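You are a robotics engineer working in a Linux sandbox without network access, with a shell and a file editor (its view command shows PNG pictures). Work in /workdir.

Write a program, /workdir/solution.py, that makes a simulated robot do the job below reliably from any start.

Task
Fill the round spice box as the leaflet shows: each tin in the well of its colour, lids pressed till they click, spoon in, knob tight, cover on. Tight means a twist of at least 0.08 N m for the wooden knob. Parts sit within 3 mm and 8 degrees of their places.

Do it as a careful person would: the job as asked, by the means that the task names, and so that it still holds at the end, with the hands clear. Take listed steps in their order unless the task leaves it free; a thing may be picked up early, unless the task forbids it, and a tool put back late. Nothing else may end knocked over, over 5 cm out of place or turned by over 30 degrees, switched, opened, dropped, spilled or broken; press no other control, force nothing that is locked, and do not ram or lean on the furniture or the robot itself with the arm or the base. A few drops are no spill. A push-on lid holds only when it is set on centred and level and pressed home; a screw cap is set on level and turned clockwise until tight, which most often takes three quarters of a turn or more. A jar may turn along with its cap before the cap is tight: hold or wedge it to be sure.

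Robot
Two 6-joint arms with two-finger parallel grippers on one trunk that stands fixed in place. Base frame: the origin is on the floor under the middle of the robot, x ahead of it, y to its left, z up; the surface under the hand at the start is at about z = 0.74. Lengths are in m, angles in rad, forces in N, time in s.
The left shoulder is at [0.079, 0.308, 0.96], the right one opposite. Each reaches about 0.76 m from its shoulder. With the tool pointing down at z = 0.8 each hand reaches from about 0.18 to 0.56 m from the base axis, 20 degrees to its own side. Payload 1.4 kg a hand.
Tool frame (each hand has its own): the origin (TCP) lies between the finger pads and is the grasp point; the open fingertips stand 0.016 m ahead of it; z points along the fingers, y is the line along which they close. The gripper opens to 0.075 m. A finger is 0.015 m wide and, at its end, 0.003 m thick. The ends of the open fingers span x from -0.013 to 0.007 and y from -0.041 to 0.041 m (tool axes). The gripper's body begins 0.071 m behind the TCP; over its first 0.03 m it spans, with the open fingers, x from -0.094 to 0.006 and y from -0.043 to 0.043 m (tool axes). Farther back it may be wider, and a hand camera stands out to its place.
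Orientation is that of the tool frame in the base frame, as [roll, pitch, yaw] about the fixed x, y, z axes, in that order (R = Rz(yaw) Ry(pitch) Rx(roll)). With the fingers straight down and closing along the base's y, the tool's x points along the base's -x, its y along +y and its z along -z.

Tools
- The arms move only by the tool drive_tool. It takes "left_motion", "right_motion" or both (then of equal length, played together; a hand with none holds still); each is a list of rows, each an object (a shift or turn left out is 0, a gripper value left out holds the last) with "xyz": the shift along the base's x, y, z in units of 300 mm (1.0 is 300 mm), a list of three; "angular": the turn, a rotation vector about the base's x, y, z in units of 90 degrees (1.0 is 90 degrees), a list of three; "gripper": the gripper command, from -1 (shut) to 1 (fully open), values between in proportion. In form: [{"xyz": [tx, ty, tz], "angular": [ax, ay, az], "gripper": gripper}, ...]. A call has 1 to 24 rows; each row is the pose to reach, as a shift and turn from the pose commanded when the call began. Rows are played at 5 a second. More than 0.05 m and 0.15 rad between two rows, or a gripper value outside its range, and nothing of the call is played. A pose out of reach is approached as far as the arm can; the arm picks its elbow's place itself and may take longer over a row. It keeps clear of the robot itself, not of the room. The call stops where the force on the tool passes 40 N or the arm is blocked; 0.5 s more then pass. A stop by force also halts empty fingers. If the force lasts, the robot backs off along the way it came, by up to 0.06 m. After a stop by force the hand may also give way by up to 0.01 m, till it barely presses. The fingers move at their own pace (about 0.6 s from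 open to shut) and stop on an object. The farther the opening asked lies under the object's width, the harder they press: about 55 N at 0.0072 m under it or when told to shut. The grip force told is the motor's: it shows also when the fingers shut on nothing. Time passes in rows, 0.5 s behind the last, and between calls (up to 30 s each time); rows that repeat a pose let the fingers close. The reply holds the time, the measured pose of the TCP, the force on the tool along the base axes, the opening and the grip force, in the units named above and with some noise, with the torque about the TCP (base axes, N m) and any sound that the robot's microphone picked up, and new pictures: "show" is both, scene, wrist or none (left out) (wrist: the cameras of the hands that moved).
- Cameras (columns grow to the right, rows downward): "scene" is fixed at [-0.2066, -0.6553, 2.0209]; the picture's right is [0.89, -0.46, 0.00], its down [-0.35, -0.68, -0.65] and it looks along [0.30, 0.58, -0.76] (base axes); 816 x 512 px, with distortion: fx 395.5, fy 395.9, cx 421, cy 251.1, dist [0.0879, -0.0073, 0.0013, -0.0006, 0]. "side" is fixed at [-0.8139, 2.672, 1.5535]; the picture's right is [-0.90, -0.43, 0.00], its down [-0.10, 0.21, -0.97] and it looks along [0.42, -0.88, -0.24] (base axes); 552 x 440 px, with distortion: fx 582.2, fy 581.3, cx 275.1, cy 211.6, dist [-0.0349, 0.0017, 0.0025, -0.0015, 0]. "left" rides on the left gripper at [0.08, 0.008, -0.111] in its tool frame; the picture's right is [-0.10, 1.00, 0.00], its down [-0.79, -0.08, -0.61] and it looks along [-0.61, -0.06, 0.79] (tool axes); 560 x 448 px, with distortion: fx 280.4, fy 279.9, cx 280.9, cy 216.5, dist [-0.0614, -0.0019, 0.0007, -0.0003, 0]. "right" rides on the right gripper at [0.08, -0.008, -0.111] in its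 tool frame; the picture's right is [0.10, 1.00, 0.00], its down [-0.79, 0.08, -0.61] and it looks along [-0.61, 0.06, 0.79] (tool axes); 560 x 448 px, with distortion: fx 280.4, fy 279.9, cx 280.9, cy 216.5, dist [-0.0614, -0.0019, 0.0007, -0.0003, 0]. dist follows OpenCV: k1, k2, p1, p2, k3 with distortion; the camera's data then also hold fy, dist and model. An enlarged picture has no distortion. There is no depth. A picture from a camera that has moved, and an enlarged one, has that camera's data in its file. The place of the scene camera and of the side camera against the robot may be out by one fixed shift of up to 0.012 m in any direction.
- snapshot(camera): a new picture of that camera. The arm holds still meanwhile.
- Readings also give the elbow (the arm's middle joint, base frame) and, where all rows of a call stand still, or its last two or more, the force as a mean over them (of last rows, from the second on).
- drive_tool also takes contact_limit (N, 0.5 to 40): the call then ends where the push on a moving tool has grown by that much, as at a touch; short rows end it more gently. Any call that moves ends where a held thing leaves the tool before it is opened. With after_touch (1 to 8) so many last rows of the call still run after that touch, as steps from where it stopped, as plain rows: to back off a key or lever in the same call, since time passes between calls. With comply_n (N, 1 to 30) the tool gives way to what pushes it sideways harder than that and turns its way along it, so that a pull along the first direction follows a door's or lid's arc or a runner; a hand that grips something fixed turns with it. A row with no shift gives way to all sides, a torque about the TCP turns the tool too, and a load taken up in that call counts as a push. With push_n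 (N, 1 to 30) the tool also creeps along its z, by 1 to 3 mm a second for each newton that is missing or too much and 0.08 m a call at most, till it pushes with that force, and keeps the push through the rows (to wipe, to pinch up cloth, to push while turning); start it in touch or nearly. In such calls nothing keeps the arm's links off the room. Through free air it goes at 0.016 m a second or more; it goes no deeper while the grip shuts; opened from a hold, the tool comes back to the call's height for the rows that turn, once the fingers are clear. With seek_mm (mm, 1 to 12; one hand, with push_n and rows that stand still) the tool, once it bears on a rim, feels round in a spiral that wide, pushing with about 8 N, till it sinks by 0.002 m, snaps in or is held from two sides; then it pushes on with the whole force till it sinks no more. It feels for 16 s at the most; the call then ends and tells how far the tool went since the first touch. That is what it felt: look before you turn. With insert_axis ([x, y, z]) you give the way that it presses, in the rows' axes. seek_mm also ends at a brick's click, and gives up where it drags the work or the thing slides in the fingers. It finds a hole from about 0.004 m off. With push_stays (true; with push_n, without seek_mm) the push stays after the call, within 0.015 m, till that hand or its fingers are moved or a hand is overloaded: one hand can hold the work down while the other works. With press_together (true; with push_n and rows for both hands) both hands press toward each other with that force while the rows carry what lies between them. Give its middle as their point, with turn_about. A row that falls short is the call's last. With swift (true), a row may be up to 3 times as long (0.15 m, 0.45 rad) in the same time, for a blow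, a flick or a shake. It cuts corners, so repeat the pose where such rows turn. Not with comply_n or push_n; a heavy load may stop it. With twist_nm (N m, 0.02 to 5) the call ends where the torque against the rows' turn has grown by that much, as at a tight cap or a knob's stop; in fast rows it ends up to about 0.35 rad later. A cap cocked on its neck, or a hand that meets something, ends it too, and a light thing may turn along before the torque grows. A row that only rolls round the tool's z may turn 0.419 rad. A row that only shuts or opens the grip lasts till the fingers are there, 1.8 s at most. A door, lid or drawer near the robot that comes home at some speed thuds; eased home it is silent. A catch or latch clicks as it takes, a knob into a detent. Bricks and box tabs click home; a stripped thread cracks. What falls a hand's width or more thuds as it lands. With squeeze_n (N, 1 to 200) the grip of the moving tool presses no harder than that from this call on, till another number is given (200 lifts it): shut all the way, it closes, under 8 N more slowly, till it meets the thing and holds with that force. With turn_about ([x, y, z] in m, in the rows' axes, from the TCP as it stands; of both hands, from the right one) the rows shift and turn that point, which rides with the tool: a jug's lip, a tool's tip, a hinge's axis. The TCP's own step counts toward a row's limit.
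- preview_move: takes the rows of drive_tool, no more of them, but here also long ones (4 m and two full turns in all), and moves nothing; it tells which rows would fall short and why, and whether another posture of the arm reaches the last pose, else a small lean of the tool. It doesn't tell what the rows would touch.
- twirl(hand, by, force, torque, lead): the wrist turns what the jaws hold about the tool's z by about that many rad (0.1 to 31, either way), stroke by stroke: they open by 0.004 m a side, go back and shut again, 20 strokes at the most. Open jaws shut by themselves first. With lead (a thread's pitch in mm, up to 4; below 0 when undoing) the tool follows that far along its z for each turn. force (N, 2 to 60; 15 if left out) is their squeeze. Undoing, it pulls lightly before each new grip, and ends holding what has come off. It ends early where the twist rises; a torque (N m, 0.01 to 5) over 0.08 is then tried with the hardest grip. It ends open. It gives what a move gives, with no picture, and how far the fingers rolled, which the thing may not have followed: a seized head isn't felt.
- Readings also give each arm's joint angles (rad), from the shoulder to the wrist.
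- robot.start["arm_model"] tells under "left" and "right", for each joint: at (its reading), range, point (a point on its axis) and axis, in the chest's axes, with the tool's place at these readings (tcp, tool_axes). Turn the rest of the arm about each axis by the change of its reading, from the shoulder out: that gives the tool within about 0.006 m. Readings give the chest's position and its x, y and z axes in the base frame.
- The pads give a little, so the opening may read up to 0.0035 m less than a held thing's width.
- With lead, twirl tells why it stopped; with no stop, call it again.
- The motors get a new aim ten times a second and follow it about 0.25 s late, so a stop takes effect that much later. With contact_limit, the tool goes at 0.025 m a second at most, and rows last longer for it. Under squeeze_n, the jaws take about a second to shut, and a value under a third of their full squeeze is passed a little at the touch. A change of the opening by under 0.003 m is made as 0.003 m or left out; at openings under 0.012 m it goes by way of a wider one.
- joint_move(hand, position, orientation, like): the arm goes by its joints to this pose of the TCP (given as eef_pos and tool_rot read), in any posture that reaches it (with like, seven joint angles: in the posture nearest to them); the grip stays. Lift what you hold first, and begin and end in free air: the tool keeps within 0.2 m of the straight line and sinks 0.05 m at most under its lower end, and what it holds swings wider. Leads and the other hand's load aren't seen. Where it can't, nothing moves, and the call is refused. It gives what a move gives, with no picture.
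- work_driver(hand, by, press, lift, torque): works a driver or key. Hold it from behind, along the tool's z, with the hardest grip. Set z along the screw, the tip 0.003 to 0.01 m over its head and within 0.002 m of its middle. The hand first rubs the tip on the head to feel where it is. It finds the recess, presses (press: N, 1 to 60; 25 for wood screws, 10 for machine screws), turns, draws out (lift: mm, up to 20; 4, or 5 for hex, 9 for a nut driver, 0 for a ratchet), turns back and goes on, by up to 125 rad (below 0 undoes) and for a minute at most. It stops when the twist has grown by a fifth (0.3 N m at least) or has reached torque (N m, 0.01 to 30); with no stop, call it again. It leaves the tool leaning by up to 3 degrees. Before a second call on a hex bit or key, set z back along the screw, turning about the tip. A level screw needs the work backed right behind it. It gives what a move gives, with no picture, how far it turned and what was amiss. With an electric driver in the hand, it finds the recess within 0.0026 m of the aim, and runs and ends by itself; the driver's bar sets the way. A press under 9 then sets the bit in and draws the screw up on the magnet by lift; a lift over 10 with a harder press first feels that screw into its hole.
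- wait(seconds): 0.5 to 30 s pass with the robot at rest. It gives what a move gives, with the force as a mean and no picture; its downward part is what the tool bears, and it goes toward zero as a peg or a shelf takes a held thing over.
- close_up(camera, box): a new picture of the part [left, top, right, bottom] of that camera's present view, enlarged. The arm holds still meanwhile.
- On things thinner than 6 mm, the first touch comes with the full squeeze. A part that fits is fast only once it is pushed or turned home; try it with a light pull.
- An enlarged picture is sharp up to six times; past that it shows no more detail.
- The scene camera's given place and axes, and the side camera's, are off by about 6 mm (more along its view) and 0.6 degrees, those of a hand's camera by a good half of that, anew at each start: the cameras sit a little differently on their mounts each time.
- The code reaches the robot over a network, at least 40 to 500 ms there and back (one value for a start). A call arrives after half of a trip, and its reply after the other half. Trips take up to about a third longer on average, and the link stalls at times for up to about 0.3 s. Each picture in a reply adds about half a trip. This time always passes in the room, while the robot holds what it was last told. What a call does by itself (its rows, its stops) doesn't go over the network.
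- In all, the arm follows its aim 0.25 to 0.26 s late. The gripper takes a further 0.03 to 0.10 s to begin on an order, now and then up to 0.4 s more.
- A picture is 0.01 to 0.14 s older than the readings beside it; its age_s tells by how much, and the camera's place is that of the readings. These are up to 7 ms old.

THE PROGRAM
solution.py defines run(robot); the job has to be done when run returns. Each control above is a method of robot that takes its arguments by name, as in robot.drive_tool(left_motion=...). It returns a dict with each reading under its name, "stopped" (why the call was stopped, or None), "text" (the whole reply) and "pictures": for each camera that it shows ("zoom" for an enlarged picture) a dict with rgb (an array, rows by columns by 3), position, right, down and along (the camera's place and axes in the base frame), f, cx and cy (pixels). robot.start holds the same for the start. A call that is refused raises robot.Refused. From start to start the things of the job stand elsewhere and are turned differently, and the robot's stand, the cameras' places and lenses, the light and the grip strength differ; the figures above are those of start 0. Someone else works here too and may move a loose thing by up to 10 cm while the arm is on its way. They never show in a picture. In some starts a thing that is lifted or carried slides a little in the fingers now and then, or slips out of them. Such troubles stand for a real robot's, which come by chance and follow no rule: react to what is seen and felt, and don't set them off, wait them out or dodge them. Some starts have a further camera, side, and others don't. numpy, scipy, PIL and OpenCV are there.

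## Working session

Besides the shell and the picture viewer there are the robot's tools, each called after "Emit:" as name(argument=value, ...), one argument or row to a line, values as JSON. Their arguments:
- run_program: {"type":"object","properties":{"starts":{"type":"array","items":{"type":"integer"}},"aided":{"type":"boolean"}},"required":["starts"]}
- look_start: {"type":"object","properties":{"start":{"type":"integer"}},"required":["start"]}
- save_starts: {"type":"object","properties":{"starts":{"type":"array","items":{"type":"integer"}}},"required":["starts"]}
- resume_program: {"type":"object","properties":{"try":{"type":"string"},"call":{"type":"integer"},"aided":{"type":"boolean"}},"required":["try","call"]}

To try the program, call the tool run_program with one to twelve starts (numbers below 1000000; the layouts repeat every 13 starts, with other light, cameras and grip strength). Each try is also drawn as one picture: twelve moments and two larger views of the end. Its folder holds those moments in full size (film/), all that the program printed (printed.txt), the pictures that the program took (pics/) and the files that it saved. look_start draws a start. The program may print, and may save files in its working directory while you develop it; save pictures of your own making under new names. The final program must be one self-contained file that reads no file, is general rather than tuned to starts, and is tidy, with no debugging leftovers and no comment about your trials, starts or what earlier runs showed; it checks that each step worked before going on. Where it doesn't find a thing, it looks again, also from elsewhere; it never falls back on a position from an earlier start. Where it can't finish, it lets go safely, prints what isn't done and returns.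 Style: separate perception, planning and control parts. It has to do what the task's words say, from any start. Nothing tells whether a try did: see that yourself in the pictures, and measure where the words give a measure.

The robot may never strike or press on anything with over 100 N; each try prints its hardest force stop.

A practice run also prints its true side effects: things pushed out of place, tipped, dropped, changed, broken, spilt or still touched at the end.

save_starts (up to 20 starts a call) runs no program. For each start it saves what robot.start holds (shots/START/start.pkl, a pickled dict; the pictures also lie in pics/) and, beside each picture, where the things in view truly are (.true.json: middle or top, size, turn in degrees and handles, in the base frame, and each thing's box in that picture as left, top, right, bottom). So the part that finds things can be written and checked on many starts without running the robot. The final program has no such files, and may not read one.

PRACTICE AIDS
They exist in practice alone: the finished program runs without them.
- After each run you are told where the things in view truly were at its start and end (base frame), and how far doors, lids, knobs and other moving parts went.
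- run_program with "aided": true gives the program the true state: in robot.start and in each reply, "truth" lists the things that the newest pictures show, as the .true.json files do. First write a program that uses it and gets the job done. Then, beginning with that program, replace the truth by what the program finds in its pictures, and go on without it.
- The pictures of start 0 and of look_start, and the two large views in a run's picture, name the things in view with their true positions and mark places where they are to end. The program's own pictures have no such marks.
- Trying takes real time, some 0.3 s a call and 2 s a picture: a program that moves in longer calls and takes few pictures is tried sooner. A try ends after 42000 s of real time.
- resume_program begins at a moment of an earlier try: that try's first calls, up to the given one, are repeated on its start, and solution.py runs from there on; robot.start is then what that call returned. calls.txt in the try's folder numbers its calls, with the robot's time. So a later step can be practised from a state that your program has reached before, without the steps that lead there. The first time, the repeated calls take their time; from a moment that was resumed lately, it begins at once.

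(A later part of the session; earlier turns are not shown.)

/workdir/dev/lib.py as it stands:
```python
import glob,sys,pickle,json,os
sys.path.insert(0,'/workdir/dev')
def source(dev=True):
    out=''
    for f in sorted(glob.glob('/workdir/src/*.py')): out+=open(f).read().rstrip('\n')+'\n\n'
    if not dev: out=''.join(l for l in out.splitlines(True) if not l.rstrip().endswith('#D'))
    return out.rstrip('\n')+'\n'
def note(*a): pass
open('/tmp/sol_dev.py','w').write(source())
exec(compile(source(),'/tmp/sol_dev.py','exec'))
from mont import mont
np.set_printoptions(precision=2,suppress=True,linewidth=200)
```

```bash
cd /workdir && cat src/30_plan.py
```

```text
# ======================================================================================
# Planning
# ======================================================================================

class Trouble(Exception):
    """A step did not work."""


def nearness(point):
    return np.exp(-(apart(PLACES.T, point) / 0.13) ** 2)


class Scene:
    """What is known of the counter."""

    def __init__(self):
        self.floor = COUNTER
        self.things = []
        self.leaflet = Pose((1, 0, COUNTER))    # out of reach until more is known
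        self.views = []     # wide pictures of the counter
        self.vacated = []   # places where parts stood level
        self.misses = []    # grips that failed, each with its place
        self.doubts = np.ones(len(PLACES))  # how much a look at each place is worth

    def without(self, *left_out):
        """The things whose place is known, but for these."""
        return [thing for thing in self.things
                if thing not in left_out and not (thing.seat or thing).lost]

    def apart_from(self, part):
        return self.without() if part is None else self.without(part, *self.fitted(part))

    def of(self, shape):
        return [thing for thing in self.without() if thing.shape is shape]

    def loose(self, shape):
        return [thing for thing in self.of(shape) if thing.seat is None]

    def count(self, shape):
        """How many of a kind have been seen, lost ones too."""
        return sum(thing.shape is shape for thing in self.things)

    def may_lie(self, shape):
        """Whether a part of that kind is missed, and may be lying on its side."""
        return len(self.of(shape)) < {KNOB: 1, TIN: self.count(TIN)}.get(shape, 0)

    def fitted(self, base):
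        return [thing for thing in self.things if thing.seat is base]

    @property
    def box(self):
        return self.things[0]

    def obstacles(self, left_out=None):
        tubes = [thing.tubes(thing.shape.bulk) for thing in self.apart_from(left_out)]
        return Obstacles(np.vstack([np.zeros((0, 6)), *tubes]), self.floor, self.leaflet)

    def admits(self, thing):
        """Whether a part can be there: on the counter near the robot, and not a drawing on the leaflet."""
        x, y, _ = self.leaflet.local(thing.middle)
        return (thing.middle[0] > 0.17 and min(apart(thing.middle, base) for base in ARM_BASE.values()) < 0.8
                and (x < 0.08 or abs(y) > SHEET[1, 1]))

    def explains(self, guess):
        """Whether a known thing is where a part is thought to be seen."""
        foot = guess.shape.lowest(guess.pose)
        return any(apart(guess.middle, thing.middle) < max(thing.shape.radius + guess.shape.radius - 0.02, 0.02)
                   and foot < thing.pose.p[2] + 25 * MM for thing in self.without())

    def enter(self, found):
        """Adds a part that was seen, or takes it for a known one that was moved there."""
        kind = [thing for thing in self.things if thing.shape is found.shape]
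        movable = [thing for thing in kind if thing.seat is None]
        if found.shape is LID or len(kind) < PARTS[found.shape]:
            self.things.append(found)
            if found.shape is TIN:
                for tin, name in zip(kind + [found], name_colours([t.colour for t in kind + [found]])):
                    tin.name = name
        elif found.shape is TIN and movable:
            gaps = colour_gaps([found.colour], [tin.colour for tin in movable])[0]
            self.move(movable[gaps.argmin()], found.pose)
        elif movable:
            self.move(movable[0], found.pose)

    def lose(self, thing):
        thing.lost = True
        self.doubts += nearness(thing.pose.p)

    def take_up(self, thing):
        if thing.pose.lean < 2 * DEG and thing.seat is None and thing.pose.p[2] < COUNTER + 15 * MM:
            self.vacated.append(thing.pose.p)
        thing.seat = None

    def move(self, thing, pose):
        """Gives a thing a new pose; what is fitted to it goes along."""
        for part in self.fitted(thing):
            part.pose = pose @ thing.pose.inverse() @ part.pose
        thing.pose, thing.lost = pose, False

    def free_spots(self, thing):
        """Flat places where a part can be put down for a new grip, each with how rough it looks."""
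        centre = self.box.pose.p[:2]
        places = grid(centre - (0.18, 0.55), centre + (0.2, 0.55), 0.02, COUNTER + 3 * MM)
        rough = np.r_[roughness(self.views, places), np.full(len(self.vacated), 0.04)]
        places = np.vstack([places, *self.vacated])
        obstacles = self.obstacles(thing)
        gaps = np.minimum(obstacles.fixed_gaps(places),
                          (apart(places.T[:, :, None], obstacles.tubes.T) - obstacles.tubes[:, 3]).min(1))
        keep = (gaps > max(thing.shape.radius, 0.025) + 0.017) & (rough < 0.16)
        return places[keep], rough[keep]


@dataclass
class Obstacles:
    """Upright tubes on the counter, the counter, the leaflet and the robot's own stand."""
    tubes: np.ndarray
    floor: float
    leaflet: Pose

    def fixed_gaps(self, points):
        stand = (points @ STAND[:, :3].T + STAND[:, 3]).max(1)
        posts = apart(np.abs(points.T), ARM_BASE["left"]) - POST
        leaflet = (self.leaflet.local(points) @ LEAFLET[:, :3].T + LEAFLET[:, 3]).max(1) - 8 * MM
        return np.minimum.reduce([stand, posts, leaflet])

    def gaps(self, points):
        x, y, z = points.T
        gaps = np.minimum(z - self.floor, self.fixed_gaps(points))
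        low = np.flatnonzero(z < self.tubes[:, 5].max(initial=0) + 0.03)
        if len(low):
            middle = points[low].mean(0)
            span = apart(points[low].T, middle).max() + 0.03
            near = self.tubes[apart(self.tubes.T, middle) < span + self.tubes[:, 3]]
            radius = np.hypot(x[low, None] - near[:, 0], y[low, None] - near[:, 1])
            beside = np.maximum(radius - near[:, 3], near[:, 2] - radius)
            gaps[low] = np.minimum(gaps[low], np.maximum(beside, z[low, None] - near[:, 5])
                                   .min(1, initial=1.0))
        return gaps

    def room(self, tool, width, load=None):
        """The least gap to the gripper and its load.  Far from the fingertips, gaps count less."""
        skin = gripper_skin(round(width, 3))
        room = np.min(self.gaps(tool.place(skin)) - 0.09 * np.maximum(0, -10 * MM - skin[:, 2]))
        return room if load is None else min(room, self.gaps(tool.place(load)).min())


def joint_room(hand, pose):
    """How far (rad) the arm is from its limits at that pose; below zero if it can't get there."""
    q = inverse(hand, pose)
    room = np.minimum(q - JOINT_LOW, JOINT_HIGH - q) - JOINT_RESERVE
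    wrist = pose.p - pose.R @ TCP_FROM_WRIST
    return min(room.min(), 10 * (apart(wrist, ARM_BASE[hand]) - 0.09))


def tool_axes(azimuth, tilt):
    """Fingers down, then tilted toward the azimuth, with the camera on the side they come from."""
    return turn(azimuth * UP) @ turn((0, -tilt, 0)) @ DOWN


def sweep(hand, start, goal):
    """Poses on an arc round the arm's base, on which the hand turns the way that its joints allow."""
    ends = []
    for pose in (start, goal):
        offset = pose.p - ARM_BASE[hand]
        course = inverse(hand, pose)[0]
        azimuth = course + wrap(heading(pose.R[:, 1]) - np.pi / 2 - course)
        ends.append((np.array([heading(offset), np.hypot(*offset[:2]), offset[2], azimuth]),
                     Pose(R=turn(-azimuth * UP) @ pose.R)))
    (a, lean_a), (b, lean_b) = ends
    count = 2 + int(np.abs((b - a) * (25, 50, 50, 6)).sum())
    poses = []
    for share in np.linspace(0, 1, count):
        course, radius, z, azimuth = a + share * (b - a)
        poses.append(Pose(ARM_BASE[hand] + radius * level(course) + z * UP,
                          turn(azimuth * UP) @ lean_a.toward(lean_b, share).R))
    return poses


def line(start, goal):
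    count = 2 + int(np.linalg.norm(goal.p - start.p) / 0.01)
    return [start.toward(goal, share) for share in np.linspace(0, 1, count)]


def spin(hand, start, pivot, angle, obstacles):
    """Poses that turn the tool about the upright through a point, by the angle or as far as it can."""
    poses = [start]
    for turned in np.linspace(0, angle, 2 + int(abs(angle) / (5 * DEG)))[1:]:
        pose = Pose(pivot, turn(turned * UP)) @ Pose(-pivot) @ start
        if (joint_room(hand, pose) < min(0, joint_room(hand, poses[-1]))
                or obstacles.room(pose, 50 * MM) < 8 * MM):
            break
        poses.append(pose)
    return poses


def steadied(path):
    """A path of joint angles with the same end, but without the slightest turns back."""
    path = np.array(path)
    for k in range(len(path) - 2, -1, -1):
        path[k] = np.clip(path[k + 1], path[k] - 0.25 * DEG, path[k] + 0.25 * DEG)
    return path


def drawn_in(hand, pose, radius):
    """The pose, shifted toward the arm's base until it is within that radius."""
    return pose.moved(max(0, apart(pose.p, ARM_BASE[hand]) - radius) * level(heading(ARM_BASE[hand] - pose.p)))


def route(hand, start, goal, obstacles, width, load=None):
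    """The shortest clear way between two poses, in legs: up, across (drawn in if need be) and down."""
    farthest = max(apart(pose.p, ARM_BASE[hand]) for pose in (start, goal))
    best_merit, best = -16 * MM, None
    for rise, tuck in sorted(product(np.arange(0, 0.22, 0.01), (0, 0.04, 0.08, 0.13, 0.2)), key=sum):
        height = min(start.p[2], goal.p[2]) + rise
        first, last = (pose.raised(max(0, height - pose.p[2])) for pose in (start, goal))
        near, far = (drawn_in(hand, pose, farthest - tuck) for pose in (first, last))
        across, merit = line(first, near)[:-1] + sweep(hand, near, far)[1:-1] + line(far, last)[1:], 0.0
        for k in np.argsort(np.arange(len(across)) * 0.618 % 1):
            reach = joint_room(hand, across[k]) + 3 * DEG if k else np.inf
            merit = min(merit, 0.18 * reach, obstacles.room(across[k], width, load) - 14 * MM)
            if merit <= best_merit:
                break
        else:
            best_merit, best = merit, (line(start, first), across, line(last, goal))
        if best_merit == 0:
            break
    if best is None:
        raise Trouble(f"no clear way for the {hand} arm")
    return [leg for leg in best if leg is best[1] or abs(leg[0].p[2] - leg[-1].p[2]) > 0]


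def stance(hand, course, radius):
    """A tool pose high above the counter; the course counts outward on the arm's own side."""
    course *= np.sign(ARM_BASE[hand][1])
    return Pose(ARM_BASE[hand] + radius * level(course) + 0.02 * UP,
                tool_axes(course, np.interp(radius, (0.26, 0.42), (0, 20 * DEG))))


def viewpoints(hand, target, distances, obstacles, turns=(0, -35, 35, -70, 70), asides=(0,)):
    """Tool poses in reach from which the camera sees the target beyond the fingertips."""
    course = heading(target - ARM_BASE[hand])
    for distance, twist, tilt, aside in product(distances, turns, (10, 0, 20, 30, -12, 40), asides):
        R = tool_axes(course + twist * DEG, tilt * DEG)
        sight = np.array([-0.27, aside, 1.0])
        pose = Pose(target - R @ (LENS + distance * sight / np.linalg.norm(sight)), R)
        if joint_room(hand, pose) > 2 * DEG and obstacles.room(pose, OPEN) > 25 * MM:
            yield pose


def spread_out(hand, poses, count):
    """Some of the poses whose joint angles differ much, in an order that keeps the way short."""
    if not poses:
        return []
    joints = np.array([inverse(hand, pose) for pose in poses]) * (1.5, 1, 1, 1, 1.5, 0.6)
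    gaps = np.linalg.norm(joints[:, None] - joints, axis=2)
    chosen = [0]
    while len(chosen) < min(count, len(poses)):
        chosen.append(int(gaps[chosen].min(0).argmax()))
    order = [chosen.pop(0)]
    while chosen:
        order.append(chosen.pop(int(gaps[order[-1], chosen].argmin())))
    return [poses[k] for k in order]


TILTS = np.array([15, 8, 22, 0, 28, -10, 34, -20, -30, 40, -40, 46, 51, 55, 59]) * DEG
TUMBLE = 80 * DEG                       # how far one grip can turn a part over
REACHING, RELEASING = 16 * MM, 7 * MM   # how much wider than a part the fingers open


@dataclass
class Hold:
    """How a kind of part is gripped and fitted."""
    height: float       # of the pinch over the part's foot
    width: float        # across the pinch
    squeeze: float
    weight: float
    depth: float        # how far the part goes into its seat
    hover: float        # how high over its seat it is brought first
    lean: float = 2 * DEG   # how level it has to go in
    yaws: tuple = tuple(np.arange(0, 360, 10) * DEG)        # turns about its axis to take it at
    tilts: tuple = tuple(TILTS[np.abs(TILTS) < 35 * DEG])   # tilts to fit it at


HOLDS = {TIN: Hold(34 * MM, 50 * MM, 35, 0.6, 24 * MM, 48 * MM),
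         LID: Hold(17.5 * MM, 15 * MM, 200, 0.2, 5 * MM, 29 * MM),
         SPOON: Hold(53 * MM, 5.5 * MM, 25, 0.0, 24 * MM, 48 * MM,
                     yaws=tuple(np.arange(-30, 31, 10) * DEG)),
         KNOB: Hold(21 * MM, 30 * MM, 30, 0.1, 11 * MM, 35 * MM,
                    tilts=tuple(np.array([15, 22, 28, 34]) * DEG)),
         COVER: Hold(72 * MM, 30 * MM, 200, 2.0, 8 * MM, 58 * MM, lean=1.2 * DEG)}


class Grip(NamedTuple):
    """A way to hold a part: the hand, its tilt against the part's axis, and the side it comes from."""
    hand: str
    tilt: float
    side: float = 0.0

    def in_hand(self, shape):
        """The pose of the part in the tool frame."""
        R = tool_axes(self.side, self.tilt).T
        return Pose(PINCH - R @ (HOLDS[shape].height * UP), R)


def grips(shape, tilts, lean=0.0):
    """The grips on a part that leans so far in which the tool has those tilts."""
    leans = (lean, -lean) if lean > TOPPLED else (0.0,)
    sides = (0.0, np.pi) if shape.has_yaw else (0.0,)
    return [Grip(hand, wrap(tilt + lean), side)
            for hand, tilt, lean, side in product(ARM_BASE, tilts, leans, sides)]


def best_tool(hand, shape, pose, in_hand, obstacles, fitting=False, near=None, daring=0.0):
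    """The best tool pose that takes or fits a part at that pose, up to a yaw, and its merit.

    daring: the share of the margins of reach and room that may be given up."""
    hold, best_merit, best = HOLDS[shape], -np.inf, None
    for yaw in (0.0,) if fitting and shape.has_yaw else hold.yaws:
        tool = pose @ Pose(R=turn(yaw * UP)) @ in_hand.inverse()
        reach = min(joint_room(hand, tool),
                    joint_room(hand, tool.raised(max(hold.hover, 0.04))) + 3 * DEG)
        if reach < -4 * DEG * daring:
            continue
        joints = inverse(hand, tool) / DEG
        merit = (np.interp(reach / DEG, (-4, 0, 12), (-10, 0, 4.8)) - 0.15 * max(abs(joints[0]) - 55, 0)
                 - 0.07 * max(58 - joints[2], 0) - 0.03 * sum(abs(joints[4:])))
        if shape.has_yaw:
            merit -= 0.1 * abs(yaw) / DEG
        if near is not None:
            merit -= 0.1 * np.linalg.norm(turn_of(tool.R @ near.R.T)) / DEG
        if merit + 9 > best_merit:
            width = hold.width + (RELEASING if fitting else REACHING)
            room = obstacles.room(tool.raised(6 * MM), width) / MM
            hidden = behind_hulls(pose.place(shape.skin[::3]), tool.place(LENS) + 0.045 * UP, [STAND])
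            merit += min(room, 9) - 2 * max(0, 4 - room) - 20 * hidden.mean()
            if room > 1 - 8 * daring and merit > best_merit:
                best_merit, best = merit, tool
    return best_merit, best


def plan_grip(scene, thing, seat, daring=0.0):
    """The grip to take a part with, and the pose to regrip it at if no grip suits both how it lies
    and its seat.  A toppled part is stood up, or else turned so that the next grip can do that."""
    shape, obstacles = thing.shape, scene.obstacles(thing)
    obstacles.floor = min(obstacles.floor, shape.lowest(thing.pose))

    def merits(pose, candidates, fitting=False):
        rated = {}
        for grip in candidates:
            if abs(abs(grip.tilt) - pose.lean) < TILTS.max() + 2 * DEG:
                merit, tool = best_tool(grip.hand, shape, pose, grip.in_hand(shape), obstacles, fitting,
                                        daring=daring)
                if tool is not None:
                    rated[grip] = merit - 0.004 * (math.asin(-tool.R[2, 0]) / DEG - 13) ** 2
        return rated

    def best_of(first, second):
        return max(((first[grip] + second[grip], grip) for grip in first if grip in second),
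                   default=(-np.inf, None))

    def onward(pose, place):
        """The merit of the next grip, once the part rests in that pose."""
        if pose.lean < TOPPLED:
            return best_of(merits(pose, fitting), fitting)[0]
        again = merits(pose, grips(shape, TILTS, pose.lean))
        return max(best_of(again, merits(spot, again))[0]
                   for spot in shape.restings(place, max(0, pose.lean - TUMBLE)))

    lean = thing.pose.lean
    taking = merits(thing.pose, grips(shape, TILTS, lean))
    missed = [grip for grip, place in scene.misses if apart(place, thing.pose.p) < 15 * MM]
    taking = {grip: merit - 8 * missed.count(grip) for grip, merit in taking.items()}
    fitting = merits(seat, grips(shape, HOLDS[shape].tilts), fitting=True)
    if grip := best_of(taking, fitting)[1]:
        return grip, None
    places, rough = scene.free_spots(thing)
    costs = 60 * rough + 8 * (apart(places.T, thing.pose.p) + apart(places.T, seat.p))
    for goal in (max(0, lean - TUMBLE), lean) if lean > TOPPLED else (0,):
        options = []
        spots = ((k, spot) for k in np.argsort(costs) for spot in shape.restings(places[k], goal))
        for k, spot in islice(spots, 1000 if taking and fitting else 0):
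            merit, grip = best_of(taking, merits(spot, taking))
            if grip and (merit := merit + onward(shape.settled(spot), places[k])) > -np.inf:
                options.append((merit - costs[k], (grip, spot)))
            if len(options) == (24 if goal else 6):
                break
        if options:
            return max(options, key=lambda option: option[0])[1]
    if not daring:
        return plan_grip(scene, thing, seat, daring=0.7)
    raise Trouble(f"the {thing} or its seat is out of reach")


def plan_drag(scene, hand, lid):
    """The first and last tool pose that draw a lid toward the arm, with the shut fingertips hooked behind
    its stud.  The hand is rolled on its side, in which way it reaches farthest."""
    obstacles = scene.obstacles(lid)
    for twist, tilt, roll in product((0, -8, 8, -16, 16, -24, 24), range(48, 69, 4), (90, -90)):
        course = heading(lid.pose.p - ARM_BASE[hand]) + twist * DEG
        R = tool_axes(course, tilt * DEG) @ turn(roll * DEG * UP)
        first = Pose(lid.pose.p + (13 * level(course) + 20 * UP - 16 * R[:, 2]) * MM, R)
        last, load = first.moved(-0.07 * level(course)), first.local(lid.pose.place(LID.skin))
        if (min(joint_room(hand, first), joint_room(hand, first.raised(0.03))) > 6 * DEG
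                and all(obstacles.room(pose.raised(12 * MM), 0, load) > 5 * MM for pose in line(first, last))):
            return first, last
    raise Trouble("a lid is out of reach")


def resting_place(scene, hand, thing, in_hand):
    """The pose on the nearest flat spot in which that hand can put down what it holds."""
    places, rough = scene.free_spots(thing)
    shape, obstacles = thing.shape, scene.obstacles(thing)
    for lean, k in product(shape.leans, np.argsort(60 * rough + 16 * apart(places.T, thing.pose.p))):
        for spot in shape.restings(places[k], lean):
            if best_tool(hand, shape, spot, in_hand, obstacles)[0] > 3:
                return spot
    raise Trouble(f"no spot to put the {thing} down")


def best_steps(effect, error, doubts):
    """The joint steps that best remove an error, given how unsure each joint's steps are.

    effect and error are in units of the tolerance."""
    best_cost, best = error @ error, np.zeros(6)
    for used in product(*[(False, True) if np.isfinite(doubt) else (False,) for doubt in doubts]):
        used = np.array(used)
        if used.any():
            part, step = effect[:, used], np.zeros(6)
            step[used] = np.linalg.solve(part.T @ part + np.eye(used.sum()) / (4 * DEG) ** 2,
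                                         part.T @ error)
            cost = (np.sum((error - effect @ step) ** 2) + np.sum((part * doubts[used]) ** 2)
                    + np.sum((0.2 * effect * step) ** 2))
            if cost < best_cost:
                best_cost, best = cost, step
    return best
```

```bash
cd /workdir && cat src/50_job.py
```

```text
PRESSES = (12, 18, 24, 30, 35, 35)  # rising forces with which a lid is pressed until it clicks
TIGHT = 0.14                        # twist beyond that of the loose knob, well over what is asked
FARTHEST_GRIP = 0.68                # from an arm's base, for a lid
FILLING = (0, 1, 6, 2, 5, 3, 4)     # the order of the wells


class Job:
    """The steps of the job."""

    def __init__(self, robot):
        self.crew = Crew(robot)
        self.scene = self.crew.scene
        self.wells = []     # the spice of each well
        self.sights = []    # views of the part that is being lined up
        self.troubles = Trouble, robot.Refused
        self.patience = 20  # how many more tries may fail

    # ---- taking and putting down

    def find(self, shape, name=None):
        """A loose part of that kind, at best one that is held; it is searched for if none is known."""
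        def known():
            return [part for part in self.scene.loose(shape) if name in (None, part.name)
                    and (shape is not TIN or self.scene.count(TIN) == PARTS[TIN])]

        if not self.crew.search(known):
            raise Trouble(f"no {name or shape.name} is to be seen")
        part = min(known(), key=lambda part: (self.crew.holder(part) is None, part.tries // 2,
                                              apart(part.pose.p, self.scene.box.pose.p)))
        part.tries += 1
        return part

    def fetch(self, thing, seat):
        """Takes a part with a grip that suits its seat.  Returns the arm that holds it."""
        for _ in range(6):
            if arm := self.crew.holder(thing):
                return arm
            try:
                grip, spot = plan_grip(self.scene, thing, seat)
            except Trouble:
                self.scene.lose(thing.seat or thing)    # so that it is looked for anew
                raise
            note("plan", thing, grip.hand, grip.tilt / DEG, spot)  #D
            arm = self.crew.arms[grip.hand]
            try:
                self.reach(arm, thing, grip.in_hand(thing.shape))
                self.close_on(arm, thing)
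            except Trouble:
                self.scene.misses.append((grip, thing.pose.p))
                raise
            self.scene.take_up(thing)
            arm.move(arm.pose.raised(28 * MM))
            if spot is not None:
                self.set_down(arm, spot)
        raise Trouble(f"no grip on the {thing} suits its seat")

    def draw_nearer(self, lid):
        """Drags a lid within reach of a grip."""
        arm = min(self.crew.arms.values(), key=lambda arm: apart(ARM_BASE[arm.hand], lid.pose.p))
        if apart(ARM_BASE[arm.hand], lid.pose.p) > FARTHEST_GRIP:
            poses, planned = plan_drag(self.scene, arm.hand, lid), lid.pose.p
            arm.grip(0)
            self.crew.travel(arm, poses[0].raised(30 * MM))
            self.crew.inspect(arm, lid)
            first, last = (pose.moved(lid.pose.p - planned) for pose in poses)
            arm.move(first.raised(8 * MM))
            arm.move(first.raised(-3 * MM), 0.03, free=False)
            arm.follow([line(arm.pose, last.raised(-3 * MM))], 0.04, False, 2)
            lid.pose = lid.pose.moved(last.p - first.p)
            arm.move(arm.pose.raised(30 * MM), free=False)

    def tool_for(self, arm, thing, pose, in_hand, fitting=False, near=None):
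        obstacles = self.scene.obstacles(thing)
        obstacles.floor = min(obstacles.floor, thing.shape.lowest(pose))
        tool = best_tool(arm.hand, thing.shape, pose, in_hand, obstacles, fitting, near, daring=1.0)[1]
        if tool is None:
            raise Trouble(f"no room for the {arm.hand} hand with the {thing}")
        return tool

    def reach(self, arm, thing, in_hand):
        """Brings the open fingers round a part."""
        hold = HOLDS[thing.shape]
        arm.open(hold.width + REACHING)
        grasp = self.tool_for(arm, thing, thing.pose, in_hand)
        for _ in range(3):
            planned = grasp
            self.crew.travel(arm, grasp.raised(max(64 * MM - hold.height, 32 * MM)))
            self.crew.inspect(arm, thing)
            grasp = self.tool_for(arm, thing, thing.pose, in_hand, near=planned)
            if np.linalg.norm(turn_of(grasp.R @ planned.R.T)) < 20 * DEG:
                break
        above = grasp.raised(24 * MM)
        arm.follow([line(arm.pose, above), line(above, grasp)], 0.06)
        arm.settle(grasp, PINCH, (2.5 * MM, 3 * DEG, 10 * DEG))

    def close_on(self, arm, thing, effort=1.0):
        hold = HOLDS[thing.shape]
        arm.grip(0, effort * hold.squeeze)
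        note("gripped", arm.hand, arm.width, arm.pose, thing)  #D
        if arm.is_empty or abs(arm.width - hold.width + 1.5 * MM) > 3.5 * MM:
            arm.grip(hold.width + REACHING)
            raise Trouble(f"the fingers did not close on the {thing}")
        in_hand = arm.pose.inverse() @ thing.pose
        if thing.shape.has_yaw:     # the pads have turned it flat
            across = in_hand.R[:, 1]
            in_hand = in_hand.moved(0, turn_between(across, (0, np.sign(across[1]), 0)))
        in_hand.p[1] -= in_hand.place(hold.height * UP)[1]
        arm.load, arm.in_hand = thing, in_hand

    def release(self, arm, play):
        thing = arm.load
        arm.bear()
        self.scene.move(thing, arm.pose @ arm.in_hand)
        arm.load = None
        arm.grip(HOLDS[thing.shape].width + play)

    def set_down(self, arm, spot):
        thing = arm.load
        tool = self.tool_for(arm, thing, spot, arm.in_hand)
        self.crew.travel(arm, tool.raised(18 * MM))
        arm.move(tool.raised(-11 * MM), 0.03, free=False)
        self.release(arm, REACHING)
        if spot.lean > 0:
            thing.pose = thing.shape.settled(thing.pose)
        arm.move(arm.pose.raised(28 * MM))

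    # ---- fitting

    def sight(self, arm, base, seat, shift):
        """Measures the held part and what takes it.  Returns the seat's pose."""
        thing, scene = arm.load, self.scene
        guess = arm.pose @ arm.in_hand
        skins = [pose.place(thing.shape.skin) for pose in (guess, base.pose @ seat)]
        view = arm.look_at(np.vstack(skins), 30 * MM)
        self.sights.append(view)
        scene.move(thing, guess)
        held = fit_held(self.sights, thing, scene.without(thing))
        note("held", view, thing, held)  #D
        if held.match < 0.42:
            raise Trouble(f"the {thing} is not seen in the hand")
        scene.move(thing, held.pose)
        arm.in_hand = arm.pose.inverse() @ held.pose
        self.crew.measure(view, base, shift)
        return base.pose @ seat

    def line_up(self, arm, base, seat):
        """Brings the held part just over its seat, and into the seat's mouth.  Returns the tool pose
        that takes it home."""
        thing, hold, self.sights = arm.load, HOLDS[arm.load.shape], []
        for _ in range(3):
            tool = self.tool_for(arm, thing, base.pose @ seat, arm.in_hand, fitting=True)
            self.crew.travel(arm, tool.raised(hold.hover), 0.2)
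            planned = arm.in_hand
            pose = self.sight(arm, base, seat, 4 * MM)
            if np.linalg.norm(arm.in_hand.p - planned.p) < 4 * MM and arm.in_hand.axis @ planned.axis > 0.995:
                break

        def tool_over(height):
            held = arm.pose @ arm.in_hand
            R = pose.R if thing.shape.has_yaw else turn(turn_between(held.axis, pose.axis)) @ held.R
            return Pose(pose.place(height * UP), R) @ arm.in_hand.inverse()

        for step in range(14):
            foot = arm.pose.place(arm.in_hand.p)
            gap = pose.local(foot)[2] - hold.depth
            tolerance = np.array([0.85 * MM, hold.lean, 6 * DEG]) * (1 + 0.1 * step)
            if apart(foot, pose.p) > 8 * MM and gap < hold.hover - hold.depth:
                lifted = arm.pose.raised(10 * MM)   # it may rest on something beside the seat
                arm.follow([line(arm.pose, lifted), line(lifted, tool_over(hold.hover + 4 * MM))], 0.04)
            elif not MM < gap < 12 * MM:
                swing = jacobian(arm.hand, arm.joints, foot)[:3, 1]
                arm.move(tool_over(hold.depth).moved(5 * MM * swing / swing[2]), 0.04)
            elif arm.correct(tool_over(hold.depth), arm.in_hand.p, tolerance, dipping=True):
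                arm.heard = ""
                arm.dip(gap + min(hold.depth, 7 * MM))
                note("dipped", pose.local(arm.pose.place(arm.in_hand.p)) / MM)  #D
                return tool_over(0)
            pose = self.sight(arm, base, seat, 1.5 * MM)
        raise Trouble(f"the {thing} could not be lined up")

    def insert(self, arm, base, seat):
        """Lowers the held part to the bottom of its seat and leaves it there.  If it meets the rim instead,
        that shows how far from the camera it truly is, and it is lined up anew."""
        depth = HOLDS[arm.load.shape].depth
        for _ in range(4):
            home = self.line_up(arm, base, seat)
            arm.move(home.raised(-3 * MM), 0.04, free=False)
            if arm.pose.p[2] < home.p[2] + depth / 2:
                return self.leave_in(arm, base, seat)
            arm.bear(1.5, arm.in_hand.p)
            pose = self.sight(arm, base, seat, 1.5 * MM)
            gap = np.clip(pose.local(arm.pose.place(arm.in_hand.p))[2] - depth + 0.5 * MM, -6 * MM, 6 * MM)
            ray = arm.in_hand.p - arm.mount.p
            note("rim", gap / MM, pose.local(arm.pose.place(arm.in_hand.p)) / MM)  #D
            arm.in_hand = arm.in_hand.moved(-gap * ray / (arm.pose.R @ ray)[2])
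            arm.move(arm.pose.raised(depth))
        raise Trouble(f"the {arm.load} does not go in")

    def leave_in(self, arm, base, seat):
        """Lets go of a part that was put in, and checks it against its seat."""
        thing, scene = arm.load, self.scene
        self.release(arm, RELEASING)
        arm.move(arm.pose.raised(28 * MM))
        scene.move(thing, base.pose @ seat)
        for view in self.crew.views_of(arm, thing):
            self.crew.measure(view, base, 3 * MM)
            scene.move(thing, base.pose @ seat)
            fit = fit_seated(view, thing, HOLDS[thing.shape].depth, scene.without(thing))
            note("seated", view, thing, fit)  #D
            if sits(fit, thing.pose):
                thing.seat = base
                return
        scene.move(thing, fit.pose)
        if fit.match < SURE:
            scene.lose(thing)
        raise Trouble(f"the {thing} does not sit in its place")

    def press(self, arm, forces):
        """Presses the held part down, ever harder until it clicks.  Tells whether it did."""
        for force in forces:
            if "snap" not in arm.heard:
                arm.bear(force, arm.in_hand.p)
                note("pressed", force, arm.heard, arm.readings[f"{arm.hand}_contact_force"])  #D
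        return "snap" in arm.heard

    def screw(self, arm, cover, angle, force, parts):
        """Turns the held knob clockwise, bearing down so that the cover stays.  Yields the twist
        after each part of the stroke."""
        stroke = spin(arm.hand, arm.pose, arm.pose.place(arm.in_hand.p), -angle,
                      self.scene.obstacles(cover))
        ends = np.linspace(0, len(stroke) - 1, parts + 1).round().astype(int)
        for first, last in zip(ends, ends[1:]):
            if last > first:
                arm.follow([stroke[first:last + 1]], 0.14, False, force)
                note("screw", force, arm.twist)  #D
                yield arm.twist

    def wind_back(self, arm, knob, cover, grip):
        """Lets go of the knob, turns the open hand back round it, and measures how high it stands."""
        scene = self.scene
        self.release(arm, 20 * MM)
        tool = Pose(knob.pose.p, turn((arm.pose.yaw + np.pi) * UP)) @ grip.in_hand(KNOB).inverse()
        arm.follow([[arm.pose, *spin(arm.hand, tool, knob.pose.p, 4.5, scene.obstacles(cover))]], 0.14)
        view = arm.look()
        fit = fit_loose(view, KNOB, knob.pose, [], 3 * MM)
        under = max((fit_loose(view, COVER, cover.pose, [knob], k * MM) for k in (1.5, 4, 8)),
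                    key=lambda fit: fit.match)
        offset = (under.pose @ KNOB_SEAT).local(fit.pose.p)
        note("knob", view, fit, under, offset / MM)  #D
        if under.match < 0.5:
            scene.lose(cover)
            raise Trouble("the cover is not where it was")
        cover.pose, knob.pose = under.pose, fit.pose
        if fit.match < 0.5 or np.hypot(*offset[:2]) > 7 * MM:
            knob.seat, knob.lost = None, fit.match < 0.5
            raise Trouble("the knob is not on its stud")
        return offset[2]

    # ---- the steps

    def look_round(self):
        self.wells = self.crew.calibrate()
        self.crew.survey()

    def put_tin(self, well):
        box, seat = self.scene.box, WELL_SEATS[well]
        arm = self.fetch(self.find(TIN, self.wells[well]), box.pose @ seat)
        self.insert(arm, box, seat)

    def put_lid(self, well):
        box, seat = self.scene.box, WELL_SEATS[well] @ LID_SEAT
        lid = self.find(LID)
        self.draw_nearer(lid)
        arm = self.fetch(lid, box.pose @ seat)
        self.line_up(arm, box, seat)
        if not self.press(arm, PRESSES):
            raise Trouble("the lid did not click")
        self.leave_in(arm, box, seat)

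    def put_spoon(self):
        scene, box = self.scene, self.scene.box
        if not scene.count(SPOON):
            holder = self.find(HOLDER)
            scene.things.append(Thing(SPOON, holder.pose @ HOLDER_SEAT, seat=holder))
        if not self.crew.search(lambda: scene.of(SPOON)):
            raise Trouble("the spoon is not to be seen")
        arm = self.fetch(scene.of(SPOON)[0], box.pose @ SPOON_SEAT)
        self.insert(arm, box, SPOON_SEAT)

    def put_knob(self):
        scene, cover = self.scene, self.find(COVER)
        if scene.fitted(cover):
            knob, = scene.fitted(cover)
            grip, _ = plan_grip(scene, knob, knob.pose)
            arm = self.crew.arms[grip.hand]
            self.reach(arm, knob, grip.in_hand(KNOB))
            self.close_on(arm, knob)
        else:
            knob = self.find(KNOB)
            arm = self.fetch(knob, cover.pose @ KNOB_SEAT)
            self.line_up(arm, cover, KNOB_SEAT)
            knob.seat, grip = cover, Grip(arm.hand, np.pi - arm.pose.lean)
        loose, strained, effort, heights = [[0.1], [0.1], [0.1]], 0, 1.0, [8 * MM] * 3
        for _ in range(30):
            twists = []
            for twist, usual in zip(self.screw(arm, cover, 4.5, 7 * effort, 3), loose):
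                twists.append(twist)
                strained = strained + 1 if twist > np.median(usual) + TIGHT else 0
                if strained >= 2:
                    break
            heights.append(height := self.wind_back(arm, knob, cover, grip))
            if min(heights[-2:]) > 8.5 * MM:
                knob.seat = None
                raise Trouble("the knob does not catch on its stud")
            stalled = heights[-4] - height < 0.7 * MM
            if strained >= 2 and height < (3 if stalled else 1) * MM:
                return self.crew.back_off(arm)
            if height > 0.5 * MM:
                strained = 0
                for twist, usual in zip(twists, loose):
                    usual.append(twist)
            elif height < -0.2 * MM:
                effort = min(effort + 0.2, 1.8)
            self.close_on(arm, knob, effort)
        raise Trouble("the knob does not get tight")

    def put_cover(self):
        box, cover = self.scene.box, self.find(COVER)
        arm = self.fetch(cover, box.pose @ COVER_SEAT)
        arm.move(self.line_up(arm, box, COVER_SEAT).raised(-2 * MM), 0.03, free=False)
        self.press(arm, (8, 16))
        next(self.screw(arm, cover, 8 * DEG, 5, 1), None)
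        self.leave_in(arm, box, COVER_SEAT)

    # ---- the whole

    def put_aside(self, arm):
        """Puts the held part down on the counter, or the spoon back into its holder."""
        if arm.load.shape is SPOON and self.scene.of(HOLDER):
            holder, = self.scene.of(HOLDER)
            tool = self.tool_for(arm, arm.load, holder.pose @ HOLDER_SEAT, arm.in_hand)
            self.insert(arm, holder, holder.pose.inverse() @ tool @ arm.in_hand)
        else:
            self.set_down(arm, resting_place(self.scene, arm.hand, arm.load, arm.in_hand))

    def recover(self, keep):
        """Brings the working hand clear after a trouble.  It keeps its load, or else puts it down."""
        scene = self.scene
        for arm in self.crew.arms.values():
            if arm in self.crew.parked and arm.load is None:
                continue
            with suppress(*self.troubles):
                arm.bear()
            if arm.load is not None and arm.is_empty:
                scene.move(arm.load, arm.pose @ arm.in_hand)
                scene.lose(arm.load)
                arm.load = None
            elif arm.load is not None and arm.load.seat is not None:
                self.release(arm, REACHING)
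            self.crew.back_off(arm)
            arm.take_over()
            if arm.load is not None and not keep:
                self.put_aside(arm)

    def attempt(self, step):
        """Does a step, with further tries if need be.  Tells whether it is done."""
        for keep in (True, False, True, False)[:self.patience]:
            try:
                for base in self.scene.things:
                    if base.lost and base.shape in (BOX, COVER):
                        self.crew.relocate(base)
                step()
                checkpoint(self)  #D
                return True
            except self.troubles as trouble:
                print(f"Trouble: {trouble}.")
                self.patience -= 1
                note("trouble", str(trouble))  #D
            try:
                self.recover(keep)
            except self.troubles as trouble:
                print(f"Trouble while recovering: {trouble}.")
                note("trouble", str(trouble))  #D
        return False

    def stages(self):
        """The steps by name, in stages; within a stage their order is free."""
        return [{"finding the parts": self.look_round},
                {f"the tin of well {well + 1}": partial(self.put_tin, well) for well in FILLING},
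                {f"the lid of well {well + 1}": partial(self.put_lid, well) for well in FILLING},
                {"the spoon": self.put_spoon}, {"the knob": self.put_knob}, {"the cover": self.put_cover}]

    def work(self, stages):
        """Does the stages in their order.  Returns the names of the steps that are not done."""
        for k, stage in enumerate(stages):
            for _ in range(2):
                stage = {name: step for name, step in stage.items() if not self.attempt(step)}
            if stage:
                return [name for rest in (stage, *stages[k + 1:]) for name in rest]
        return []

    def clear_hands(self):
        for _ in range(3):
            try:
                self.recover(keep=False)
                for arm in self.crew.arms.values():
                    self.crew.park(arm)
                return
            except self.troubles as trouble:
                print(f"Trouble while clearing the hands: {trouble}.")


def run(robot):
    job = Job(robot)
    undone = job.work(job.stages())
    job.clear_hands()
    print(f"Not done: {', '.join(undone)}." if undone else "The spice box is filled and covered.")
```

```bash
cd /workdir && ls; ls -d */ ; ls runs 2>/dev/null | tail -12; cat dev/log.py; sed -n 1,104p src/00_head.py
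```

```text
dev
pics
runs
shots
solution.py
src
start0
v
dev/
pics/
runs/
shots/
src/
start0/
v/
038_start193
038_start194
039_start11
039_start19
039_start2
039_start4
039_start5
039_start9
040_start12
040_start2
040_start3
040_start6
import sys; sys.path.insert(0,'/workdir/dev')
from vis import *
np.set_printoptions(precision=1,suppress=True,linewidth=220)
def f2(a): return np.array2string(np.array(a),precision=2,suppress_small=True,max_line_width=200)
def show(run,lo=0,hi=99999,tags=None):
    for n in notes(run):
        if not lo<=n[0]<=hi or (tags and n[1] not in tags): continue
        c,t,*a=n
        if t=='call':
            if tags: print(c,a[0],'t',a[2].get('time_s'),[l for l in a[2]['text'].split('\n') if not l.startswith(('left','right','chest','time'))])
        elif t in('look','calibrate'): pass
        elif t=='follow':
            if tags: print(c,t,a[0][0],f2(a[1]),a[2].astype(int),a[4])
        elif t=='discover':
            if tags or a[4] is None: print(c,t,a[1],'%.2f'%a[2],a[3]['p']/MM,a[4] and a[4]['shape'])
        elif t=='scene':
            if tags: print(c,[(x['name'] or x['shape'],*(x['p']/MM).round().astype(int).tolist()) for x in a[0]])
        elif t=='plan': print(c,t,a[0]['name'] or a[0]['shape'],a[0]['p']/MM,a[1],'%.0f'%a[2],a[3] and a[3]['p']/MM)
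        elif t in('inspect','held','base','seated'):
            d=a[2]['p']-a[1]['p']; print(c,t,a[1]['name'] or a[1]['shape'],'m %.2f n %d'%(a[2]['match'],a[2]['count']),'d',d/MM,'lean',turn_between(UP,a[2]['R'][:,2])[:2]/DEG)
        elif t=='gripped': print(c,t,a[0],'w %.1f'%(a[1]/MM),'pinch at',(P(a[2]).place(PINCH)-a[3]['p'])/MM,'q',(inverse(a[0],P(a[2]))/DEG).round())
        elif t=='knob': print(c,t,'%.2f %.2f'%(a[1]['match'],a[2]['match']),a[3])
        elif t=='jog': print(c,t,f2(a[1]),'->',f2(a[2]))
        elif t=='stopped': print(c,t,*a[:2])
        else: print(c,t,*a)
if __name__=='__main__':
    a=sys.argv; show(a[1],int(a[2]) if a[2:] else 0,int(a[3]) if a[3:] else 99999,a[4].split(',') if a[4:] else None)
"""Fill the round spice box: tins, lids, spoon, knob, cover.

The file has four parts.  Geometry holds the known shapes of the parts and of the robot.
Perception finds those shapes in the hand cameras' pictures.  Planning chooses hands, grasps
and paths.  Control moves the soft arms, and does and checks each step of the job.
"""
import math
from collections import Counter
from contextlib import suppress
from dataclasses import dataclass
from functools import cache, cached_property, partial
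from itertools import islice, product
from typing import NamedTuple

import cv2
import numpy as np
from scipy.ndimage import gaussian_filter1d
from scipy.optimize import least_squares, linear_sum_assignment
from scipy.spatial import ConvexHull
from scipy.spatial.transform import Rotation

MM = 0.001
DEG = np.pi / 180
UP = np.array([0.0, 0.0, 1.0])


# ======================================================================================
# Geometry
# ======================================================================================

def turn(vector):
    """Rotation matrix of a rotation vector."""
    return cv2.Rodrigues(np.array(vector, float))[0]


def turn_of(matrix):
    """Rotation vector of a rotation matrix."""
    return Rotation.from_matrix(matrix).as_rotvec()


def turn_between(a, b):
    """Shortest rotation vector that takes the unit vector a to b."""
    axis = np.cross(a, b)
    return axis / max(np.linalg.norm(axis), 1e-12) * np.arctan2(np.linalg.norm(axis), a @ b)


def wrap(angle):
    return (angle + np.pi) % (2 * np.pi) - np.pi


def heading(vector):
    return np.arctan2(vector[1], vector[0])


def level(angle):
    """Horizontal unit vector of that heading."""
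    return np.array([np.cos(angle), np.sin(angle), 0.0])


def apart(a, b):
    """Horizontal distance."""
    return np.hypot(a[0] - b[0], a[1] - b[1])


class Pose:
    """A rigid frame with origin p and axes R."""

    def __init__(self, p=(0.0, 0.0, 0.0), R=np.eye(3)):
        self.p, self.R = np.array(p, float), np.array(R, float)

    def __matmul__(self, other):
        return Pose(self.p + self.R @ other.p, self.R @ other.R)

    def inverse(self):
        return Pose(-self.p @ self.R, self.R.T)

    def place(self, points):
        return np.asarray(points) @ self.R.T + self.p

    def local(self, points):
        return (np.asarray(points) - self.p) @ self.R

    def moved(self, shift, rotation=(0.0, 0.0, 0.0)):
        """Shifted, and turned about its own origin."""
        return Pose(self.p + shift, turn(rotation) @ self.R)

    def raised(self, height):
        return Pose(self.p + height * UP, self.R)

    def toward(self, other, share):
        return self.moved(share * (other.p - self.p), share * turn_of(other.R @ self.R.T))

    @property
    def axis(self):
        return self.R[:, 2]

    @property
    def lean(self):
        return np.arccos(np.clip(self.R[2, 2], -1, 1))

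    @property
    def yaw(self):
        return heading(self.R[:, 0])
```

```bash
cd /workdir && grep -n "JOINT_LOW\|JOINT_HIGH\|JOINT_RESERVE" src/*.py; grep -n "def inverse" -A32 src/10_shapes.py
```

```text
src/10_shapes.py:213:JOINT_LOW = np.array([-2.5, -1.536, ELBOW_CRANK, -1.536, -1.536, -2.059])
src/10_shapes.py:214:JOINT_HIGH = np.array([2.5, 2.059, 3.054, 1.536, 1.536, 2.059])
src/10_shapes.py:215:JOINT_RESERVE = np.array([5, 5, 17, 5, 5, 6]) * DEG
src/30_plan.py:151:    room = np.minimum(q - JOINT_LOW, JOINT_HIGH - q) - JOINT_RESERVE
src/40_arm.py:209:        free = np.minimum(self.motors - JOINT_LOW, JOINT_HIGH - self.motors) > JOINT_RESERVE / 2
244:def inverse(hand, pose):
245-    """Joint angles for a tool pose; beyond the reach, those of the stretched arm."""
246-    x, y, z = pose.p - pose.R @ TCP_FROM_WRIST - ARM_BASE[hand]
247-    course = math.atan2(y, x)
248-    out = math.cos(course) * pose.R[0] + math.sin(course) * pose.R[1]
249-    side = math.cos(course) * pose.R[1] - math.sin(course) * pose.R[0]
250-    pitch = math.atan2(out[2], pose.R[2, 2]) % (2 * np.pi)
251-    r = math.hypot(x, y) - SHOULDER - WRIST * math.sin(pitch)
252-    z -= WRIST * math.cos(pitch)
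253-    cosine = (r * r + z * z - UPPER_ARM ** 2 - FOREARM ** 2) / (2 * UPPER_ARM * FOREARM)
254-    bend = math.acos(max(-1.0, min(1.0, cosine)))
255-    shoulder = math.atan2(r, z) - math.atan2(FOREARM * math.sin(bend),
256-                                             UPPER_ARM + FOREARM * math.cos(bend))
257-    elbow = bend + ELBOW_CRANK
258-    return np.array([course, shoulder, elbow, pitch - shoulder - elbow,
259-                     -math.asin(max(-1.0, min(1.0, side[2]))), math.atan2(side[0], side[1])])
```

```bash
cd /workdir && cat runs/040_start6/printed.txt | head -40; python dev/log.py 040_start6 0 99999 plan,stopped,trouble,gripped | tail -50; sed -n 195,243p src/10_shapes.py; cat dev/vis.py | head -60
```

```text
turmeric [0.29 0.42 0.76] 180 110
Trouble: no room for the left hand with the turmeric.
Trouble: the left arm stopped: out of reach.
Trouble while recovering: the left arm stopped: out of reach.
Trouble: no room for the left hand with the turmeric.
Trouble while recovering: the left arm stopped: out of reach.
Trouble: no room for the left hand with the turmeric.
Trouble while recovering: the left arm stopped: out of reach.
False 144
Traceback (most recent call last):
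  File "solution.py", line 2335, in run
    try: _run(_Rec(robot))
         ~~~~^^^^^^^^^^^^^
  File "solution.py", line 2298, in experiment
    try: tumble(tin,85*DEG); tumble(tin,172*DEG)
                             ~~~~~~^^^^^^^^^^^^^
  File "solution.py", line 2293, in tumble
    m,g,spot=max(opts,key=lambda o:o[0]); arm=job.crew.arms[g.hand]
             ~~~^^^^^^^^^^^^^^^^^^^^^^^^
ValueError: max() iterable argument is empty

calls 158 real s 489 cpu 117
92 gripped left w 49.1 pinch at [-1.3  0.8 32.7] q [  2.  29. 143. -46.   1.   1.]
104 gripped left w 49.1 pinch at [25.1 22.8  0.4] q [-13.  15. 153. -13. -42. -42.]
119 plan turmeric [296.2 419.6 742.3] left 15 None
122 trouble no room for the left hand with the turmeric
125 plan turmeric [297.6 421.7 782.2] left 151 [418.4 176.5 774. ]
133 gripped left w 49.9 pinch at [ -6.7  -1.5 -27.1] q [30. 62. 81. 75.  4.  3.]
135 stopped left None
135 trouble the left arm stopped: out of reach
138 stopped left None
138 trouble the left arm stopped: out of reach
138 trouble no room for the left hand with the turmeric
141 stopped left None
141 trouble the left arm stopped: out of reach
141 trouble no room for the left hand with the turmeric
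144 stopped left None
144 trouble the left arm stopped: out of reach
152 gripped right w 49.1 pinch at [-1.4 -0.8 34.7] q [ 34.  51.  91.  66. -12.  21.]
@cache
def gripper_skin(width):
    """Points on the gripper's outside: those of the fingertips, and those of the rest."""
    points = []
    for z in np.r_[16:-10:-4, -14:-72:-8] * MM:
        far, thick = (np.interp(-z, -FINGER_CUTS[:, 0], FINGER_CUTS[:, k]) for k in (1, 2))
        for x in np.linspace(far, FINGER_FRONT, 5 if z > -10 * MM else 8):
            points += [(x, side * (width / 2 + y), z) for side in (-1, 1) for y in (0, thick)]
    for block in np.vstack([PALM, CAMERA_ARM]):
        points += product(*(np.linspace(a, b, 2 + int((b - a) / (25 * MM)))
                            for a, b in block.reshape(3, 2)))
    return np.array(points)


# The arms.  Joints: heading, shoulder, elbow, wrist pitch, wrist yaw, roll.
ARM_BASE = {"left": np.array([0.06, 0.3, 0.96]), "right": np.array([0.06, -0.3, 0.96])}
SHOULDER, UPPER_ARM, FOREARM, WRIST, ELBOW_CRANK = 0.02, 0.264, 0.2523, 0.0741, 0.2402
TCP_FROM_WRIST = np.array([0.044, 0.0, 0.166])
JOINT_LOW = np.array([-2.5, -1.536, ELBOW_CRANK, -1.536, -1.536, -2.059])
JOINT_HIGH = np.array([2.5, 2.059, 3.054, 1.536, 1.536, 2.059])
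JOINT_RESERVE = np.array([5, 5, 17, 5, 5, 6]) * DEG
STAND = np.array([(1, 0, 0, -0.166), (0, 1, 0, -0.45), (0, -1, 0, -0.45), (0, 0, 1, -0.86)])  # its planes
POST = 0.063    # the berth that an arm's base needs
COUNTER = 0.74


def arm_chain(hand, q):
    """A point on each joint's axis, the axes, and the pose of the tool."""
    out, side = level(q[0]), level(q[0] + np.pi / 2)
    points = [ARM_BASE[hand], ARM_BASE[hand] + SHOULDER * out]
    pitch = q[1] + q[2] + q[3]
    for length, angle in ((UPPER_ARM, q[1]), (FOREARM, q[1] + q[2] - ELBOW_CRANK), (WRIST, pitch)):
        points.append(points[-1] + length * (np.sin(angle) * out + np.cos(angle) * UP))
    wrist = turn(pitch * side) @ turn(q[0] * UP)
    R = wrist @ turn((q[4], 0, 0)) @ turn(q[5] * UP)
    return (np.array(points + points[-1:]), np.array([UP, side, side, side, wrist[:, 0], R[:, 2]]),
            Pose(points[-1] + R @ TCP_FROM_WRIST, R))


def forward(hand, q):
    return arm_chain(hand, q)[2]


def jacobian(hand, q, point):
    """Shift of a point that rides with the tool, and its turn, for each joint."""
    points, axes, _ = arm_chain(hand, q)
    return np.vstack([np.cross(axes, point - points).T, axes.T])


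from lib import *
def tool_pose(r,h): return Pose(r[h+'_eef_pos'],Rotation.from_euler('xyz',r[h+'_tool_rot']).as_matrix())
def cam_pose(p): return Pose(p['position'],Rotation.from_matrix(np.array([p['right'],p['down'],p['along']]).T).as_matrix())
def bgr(v,g=0.7,k=1): 
    im=(255*(v.rgb[:,:,::-1]/255.)**g).astype('uint8')
    return im if k==1 else cv2.resize(im,None,fx=k,fy=k,interpolation=cv2.INTER_CUBIC)
def dots(im,v,pts,al,k=1,flip=False):
    if len(pts)==0: return im
    n=edge_normals(v,pts,al); o,c=nearest_edges(v,pts,n,1.5)
    for u,oo,cc in zip(v.pixels(pts),o,c):
        cv2.circle(im,tuple(int(round(16*((a+.5)*k-.5))) for a in u),14,(0,255,0) if abs(oo)<1 and cc>0.4 else (255,0,255),-1,cv2.LINE_AA,4)
    return im
def label(im,t,y=14): 
    cv2.putText(im,t,(4,y),0,0.45,(0,0,0),3,cv2.LINE_AA); cv2.putText(im,t,(4,y),0,0.45,(255,255,255),1,cv2.LINE_AA); return im
def notes(run): return pickle.load(open(f'/workdir/runs/{run}/notes.pkl','rb'))
def P(d): return Pose(d['p'],d['R'])
def view(run,d):
    n,c=d['view']; f=picfile(run,n,c); p=json.load(open(f+'.json')); p['rgb']=cv2.imread(f+'.png')[:,:,::-1].copy()
    v=View(p,Pose(*d['pose']),d['tool'] and Pose(*d['tool']),d['width']); v.call=d['view']; return v
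def truth(k): return json.load(open(f'/workdir/shots/{k%13}/pics/000_left.true.json'))['things']

@cache
def picmap(run):
    calls=[n[0] for n in notes(run) if n[1]=='call' and n[2] in('snapshot','close_up')]
    files=sorted((f[:-4] for f in glob.glob(f'/workdir/runs/{run}/pics/*.png') if not os.path.basename(f).startswith('000')),key=lambda f:int(os.path.basename(f).split('_')[0]))
    if len(files)!=len(calls): print('picture count differs',len(files),len(calls))
    return dict(zip(calls[::-1],files[::-1]))
def picfile(run,n,c): return f'/workdir/runs/{run}/pics/000_{c}' if n==0 else picmap(run)[n]
SH={s.name:s for s in (BOX,TIN,LID,KNOB,COVER,HOLDER,SPOON)}; SH['leaflet']=Shape('leaflet',[(0,0,0,1,0,1)],[])
def TH(d): return Thing(SH[d['shape']],P(d),d['name'],d['colour'])
def calls(run): return {n[0]:n for n in notes(run) if n[1]=='call'}
def raw(r,h):
    q=np.array(r[h+'_joint angles'])[[0,1,3,4,5,6]]; s=-1 if h=='left' else 1
    return np.array([s*q[0],q[1],q[2],q[3],s*(q[4]-np.pi/2),s*q[5]])
def aims_of(run):
    C=calls(run); cur={}; out={}
    for k in sorted(C):
        n=C[k]
        if n[2]=='joint_move': cur[n[3]['hand']]=Pose(n[3]['position'],Rotation.from_euler('xyz',n[3]['orientation']).as_matrix())
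        if n[2]=='drive_tool':
            key=[x for x in n[3] if x.endswith('motion')][0]; h=key[:-7]; o=cur.get(h)
            if o is None: continue
            ps=[o.moved(np.array(r.get('xyz',[0,0,0]))*0.3,np.array(r.get('angular',[0,0,0]))*np.pi/2) for r in n[3][key]]
            out[k]=(h,inverse(h,o),np.array([inverse(h,p) for p in ps])); cur[h]=ps[-1]
    return out
def restore(run,call):
    import lib
    class U(pickle.Unpickler):
        def persistent_load(s,i): return None if i[0]=='robot' else Exception if i[0]=='refused' else getattr(lib,i[1])
    return U(open(f'/workdir/runs/{run}/ck_{call}.pkl','rb')).load()
```

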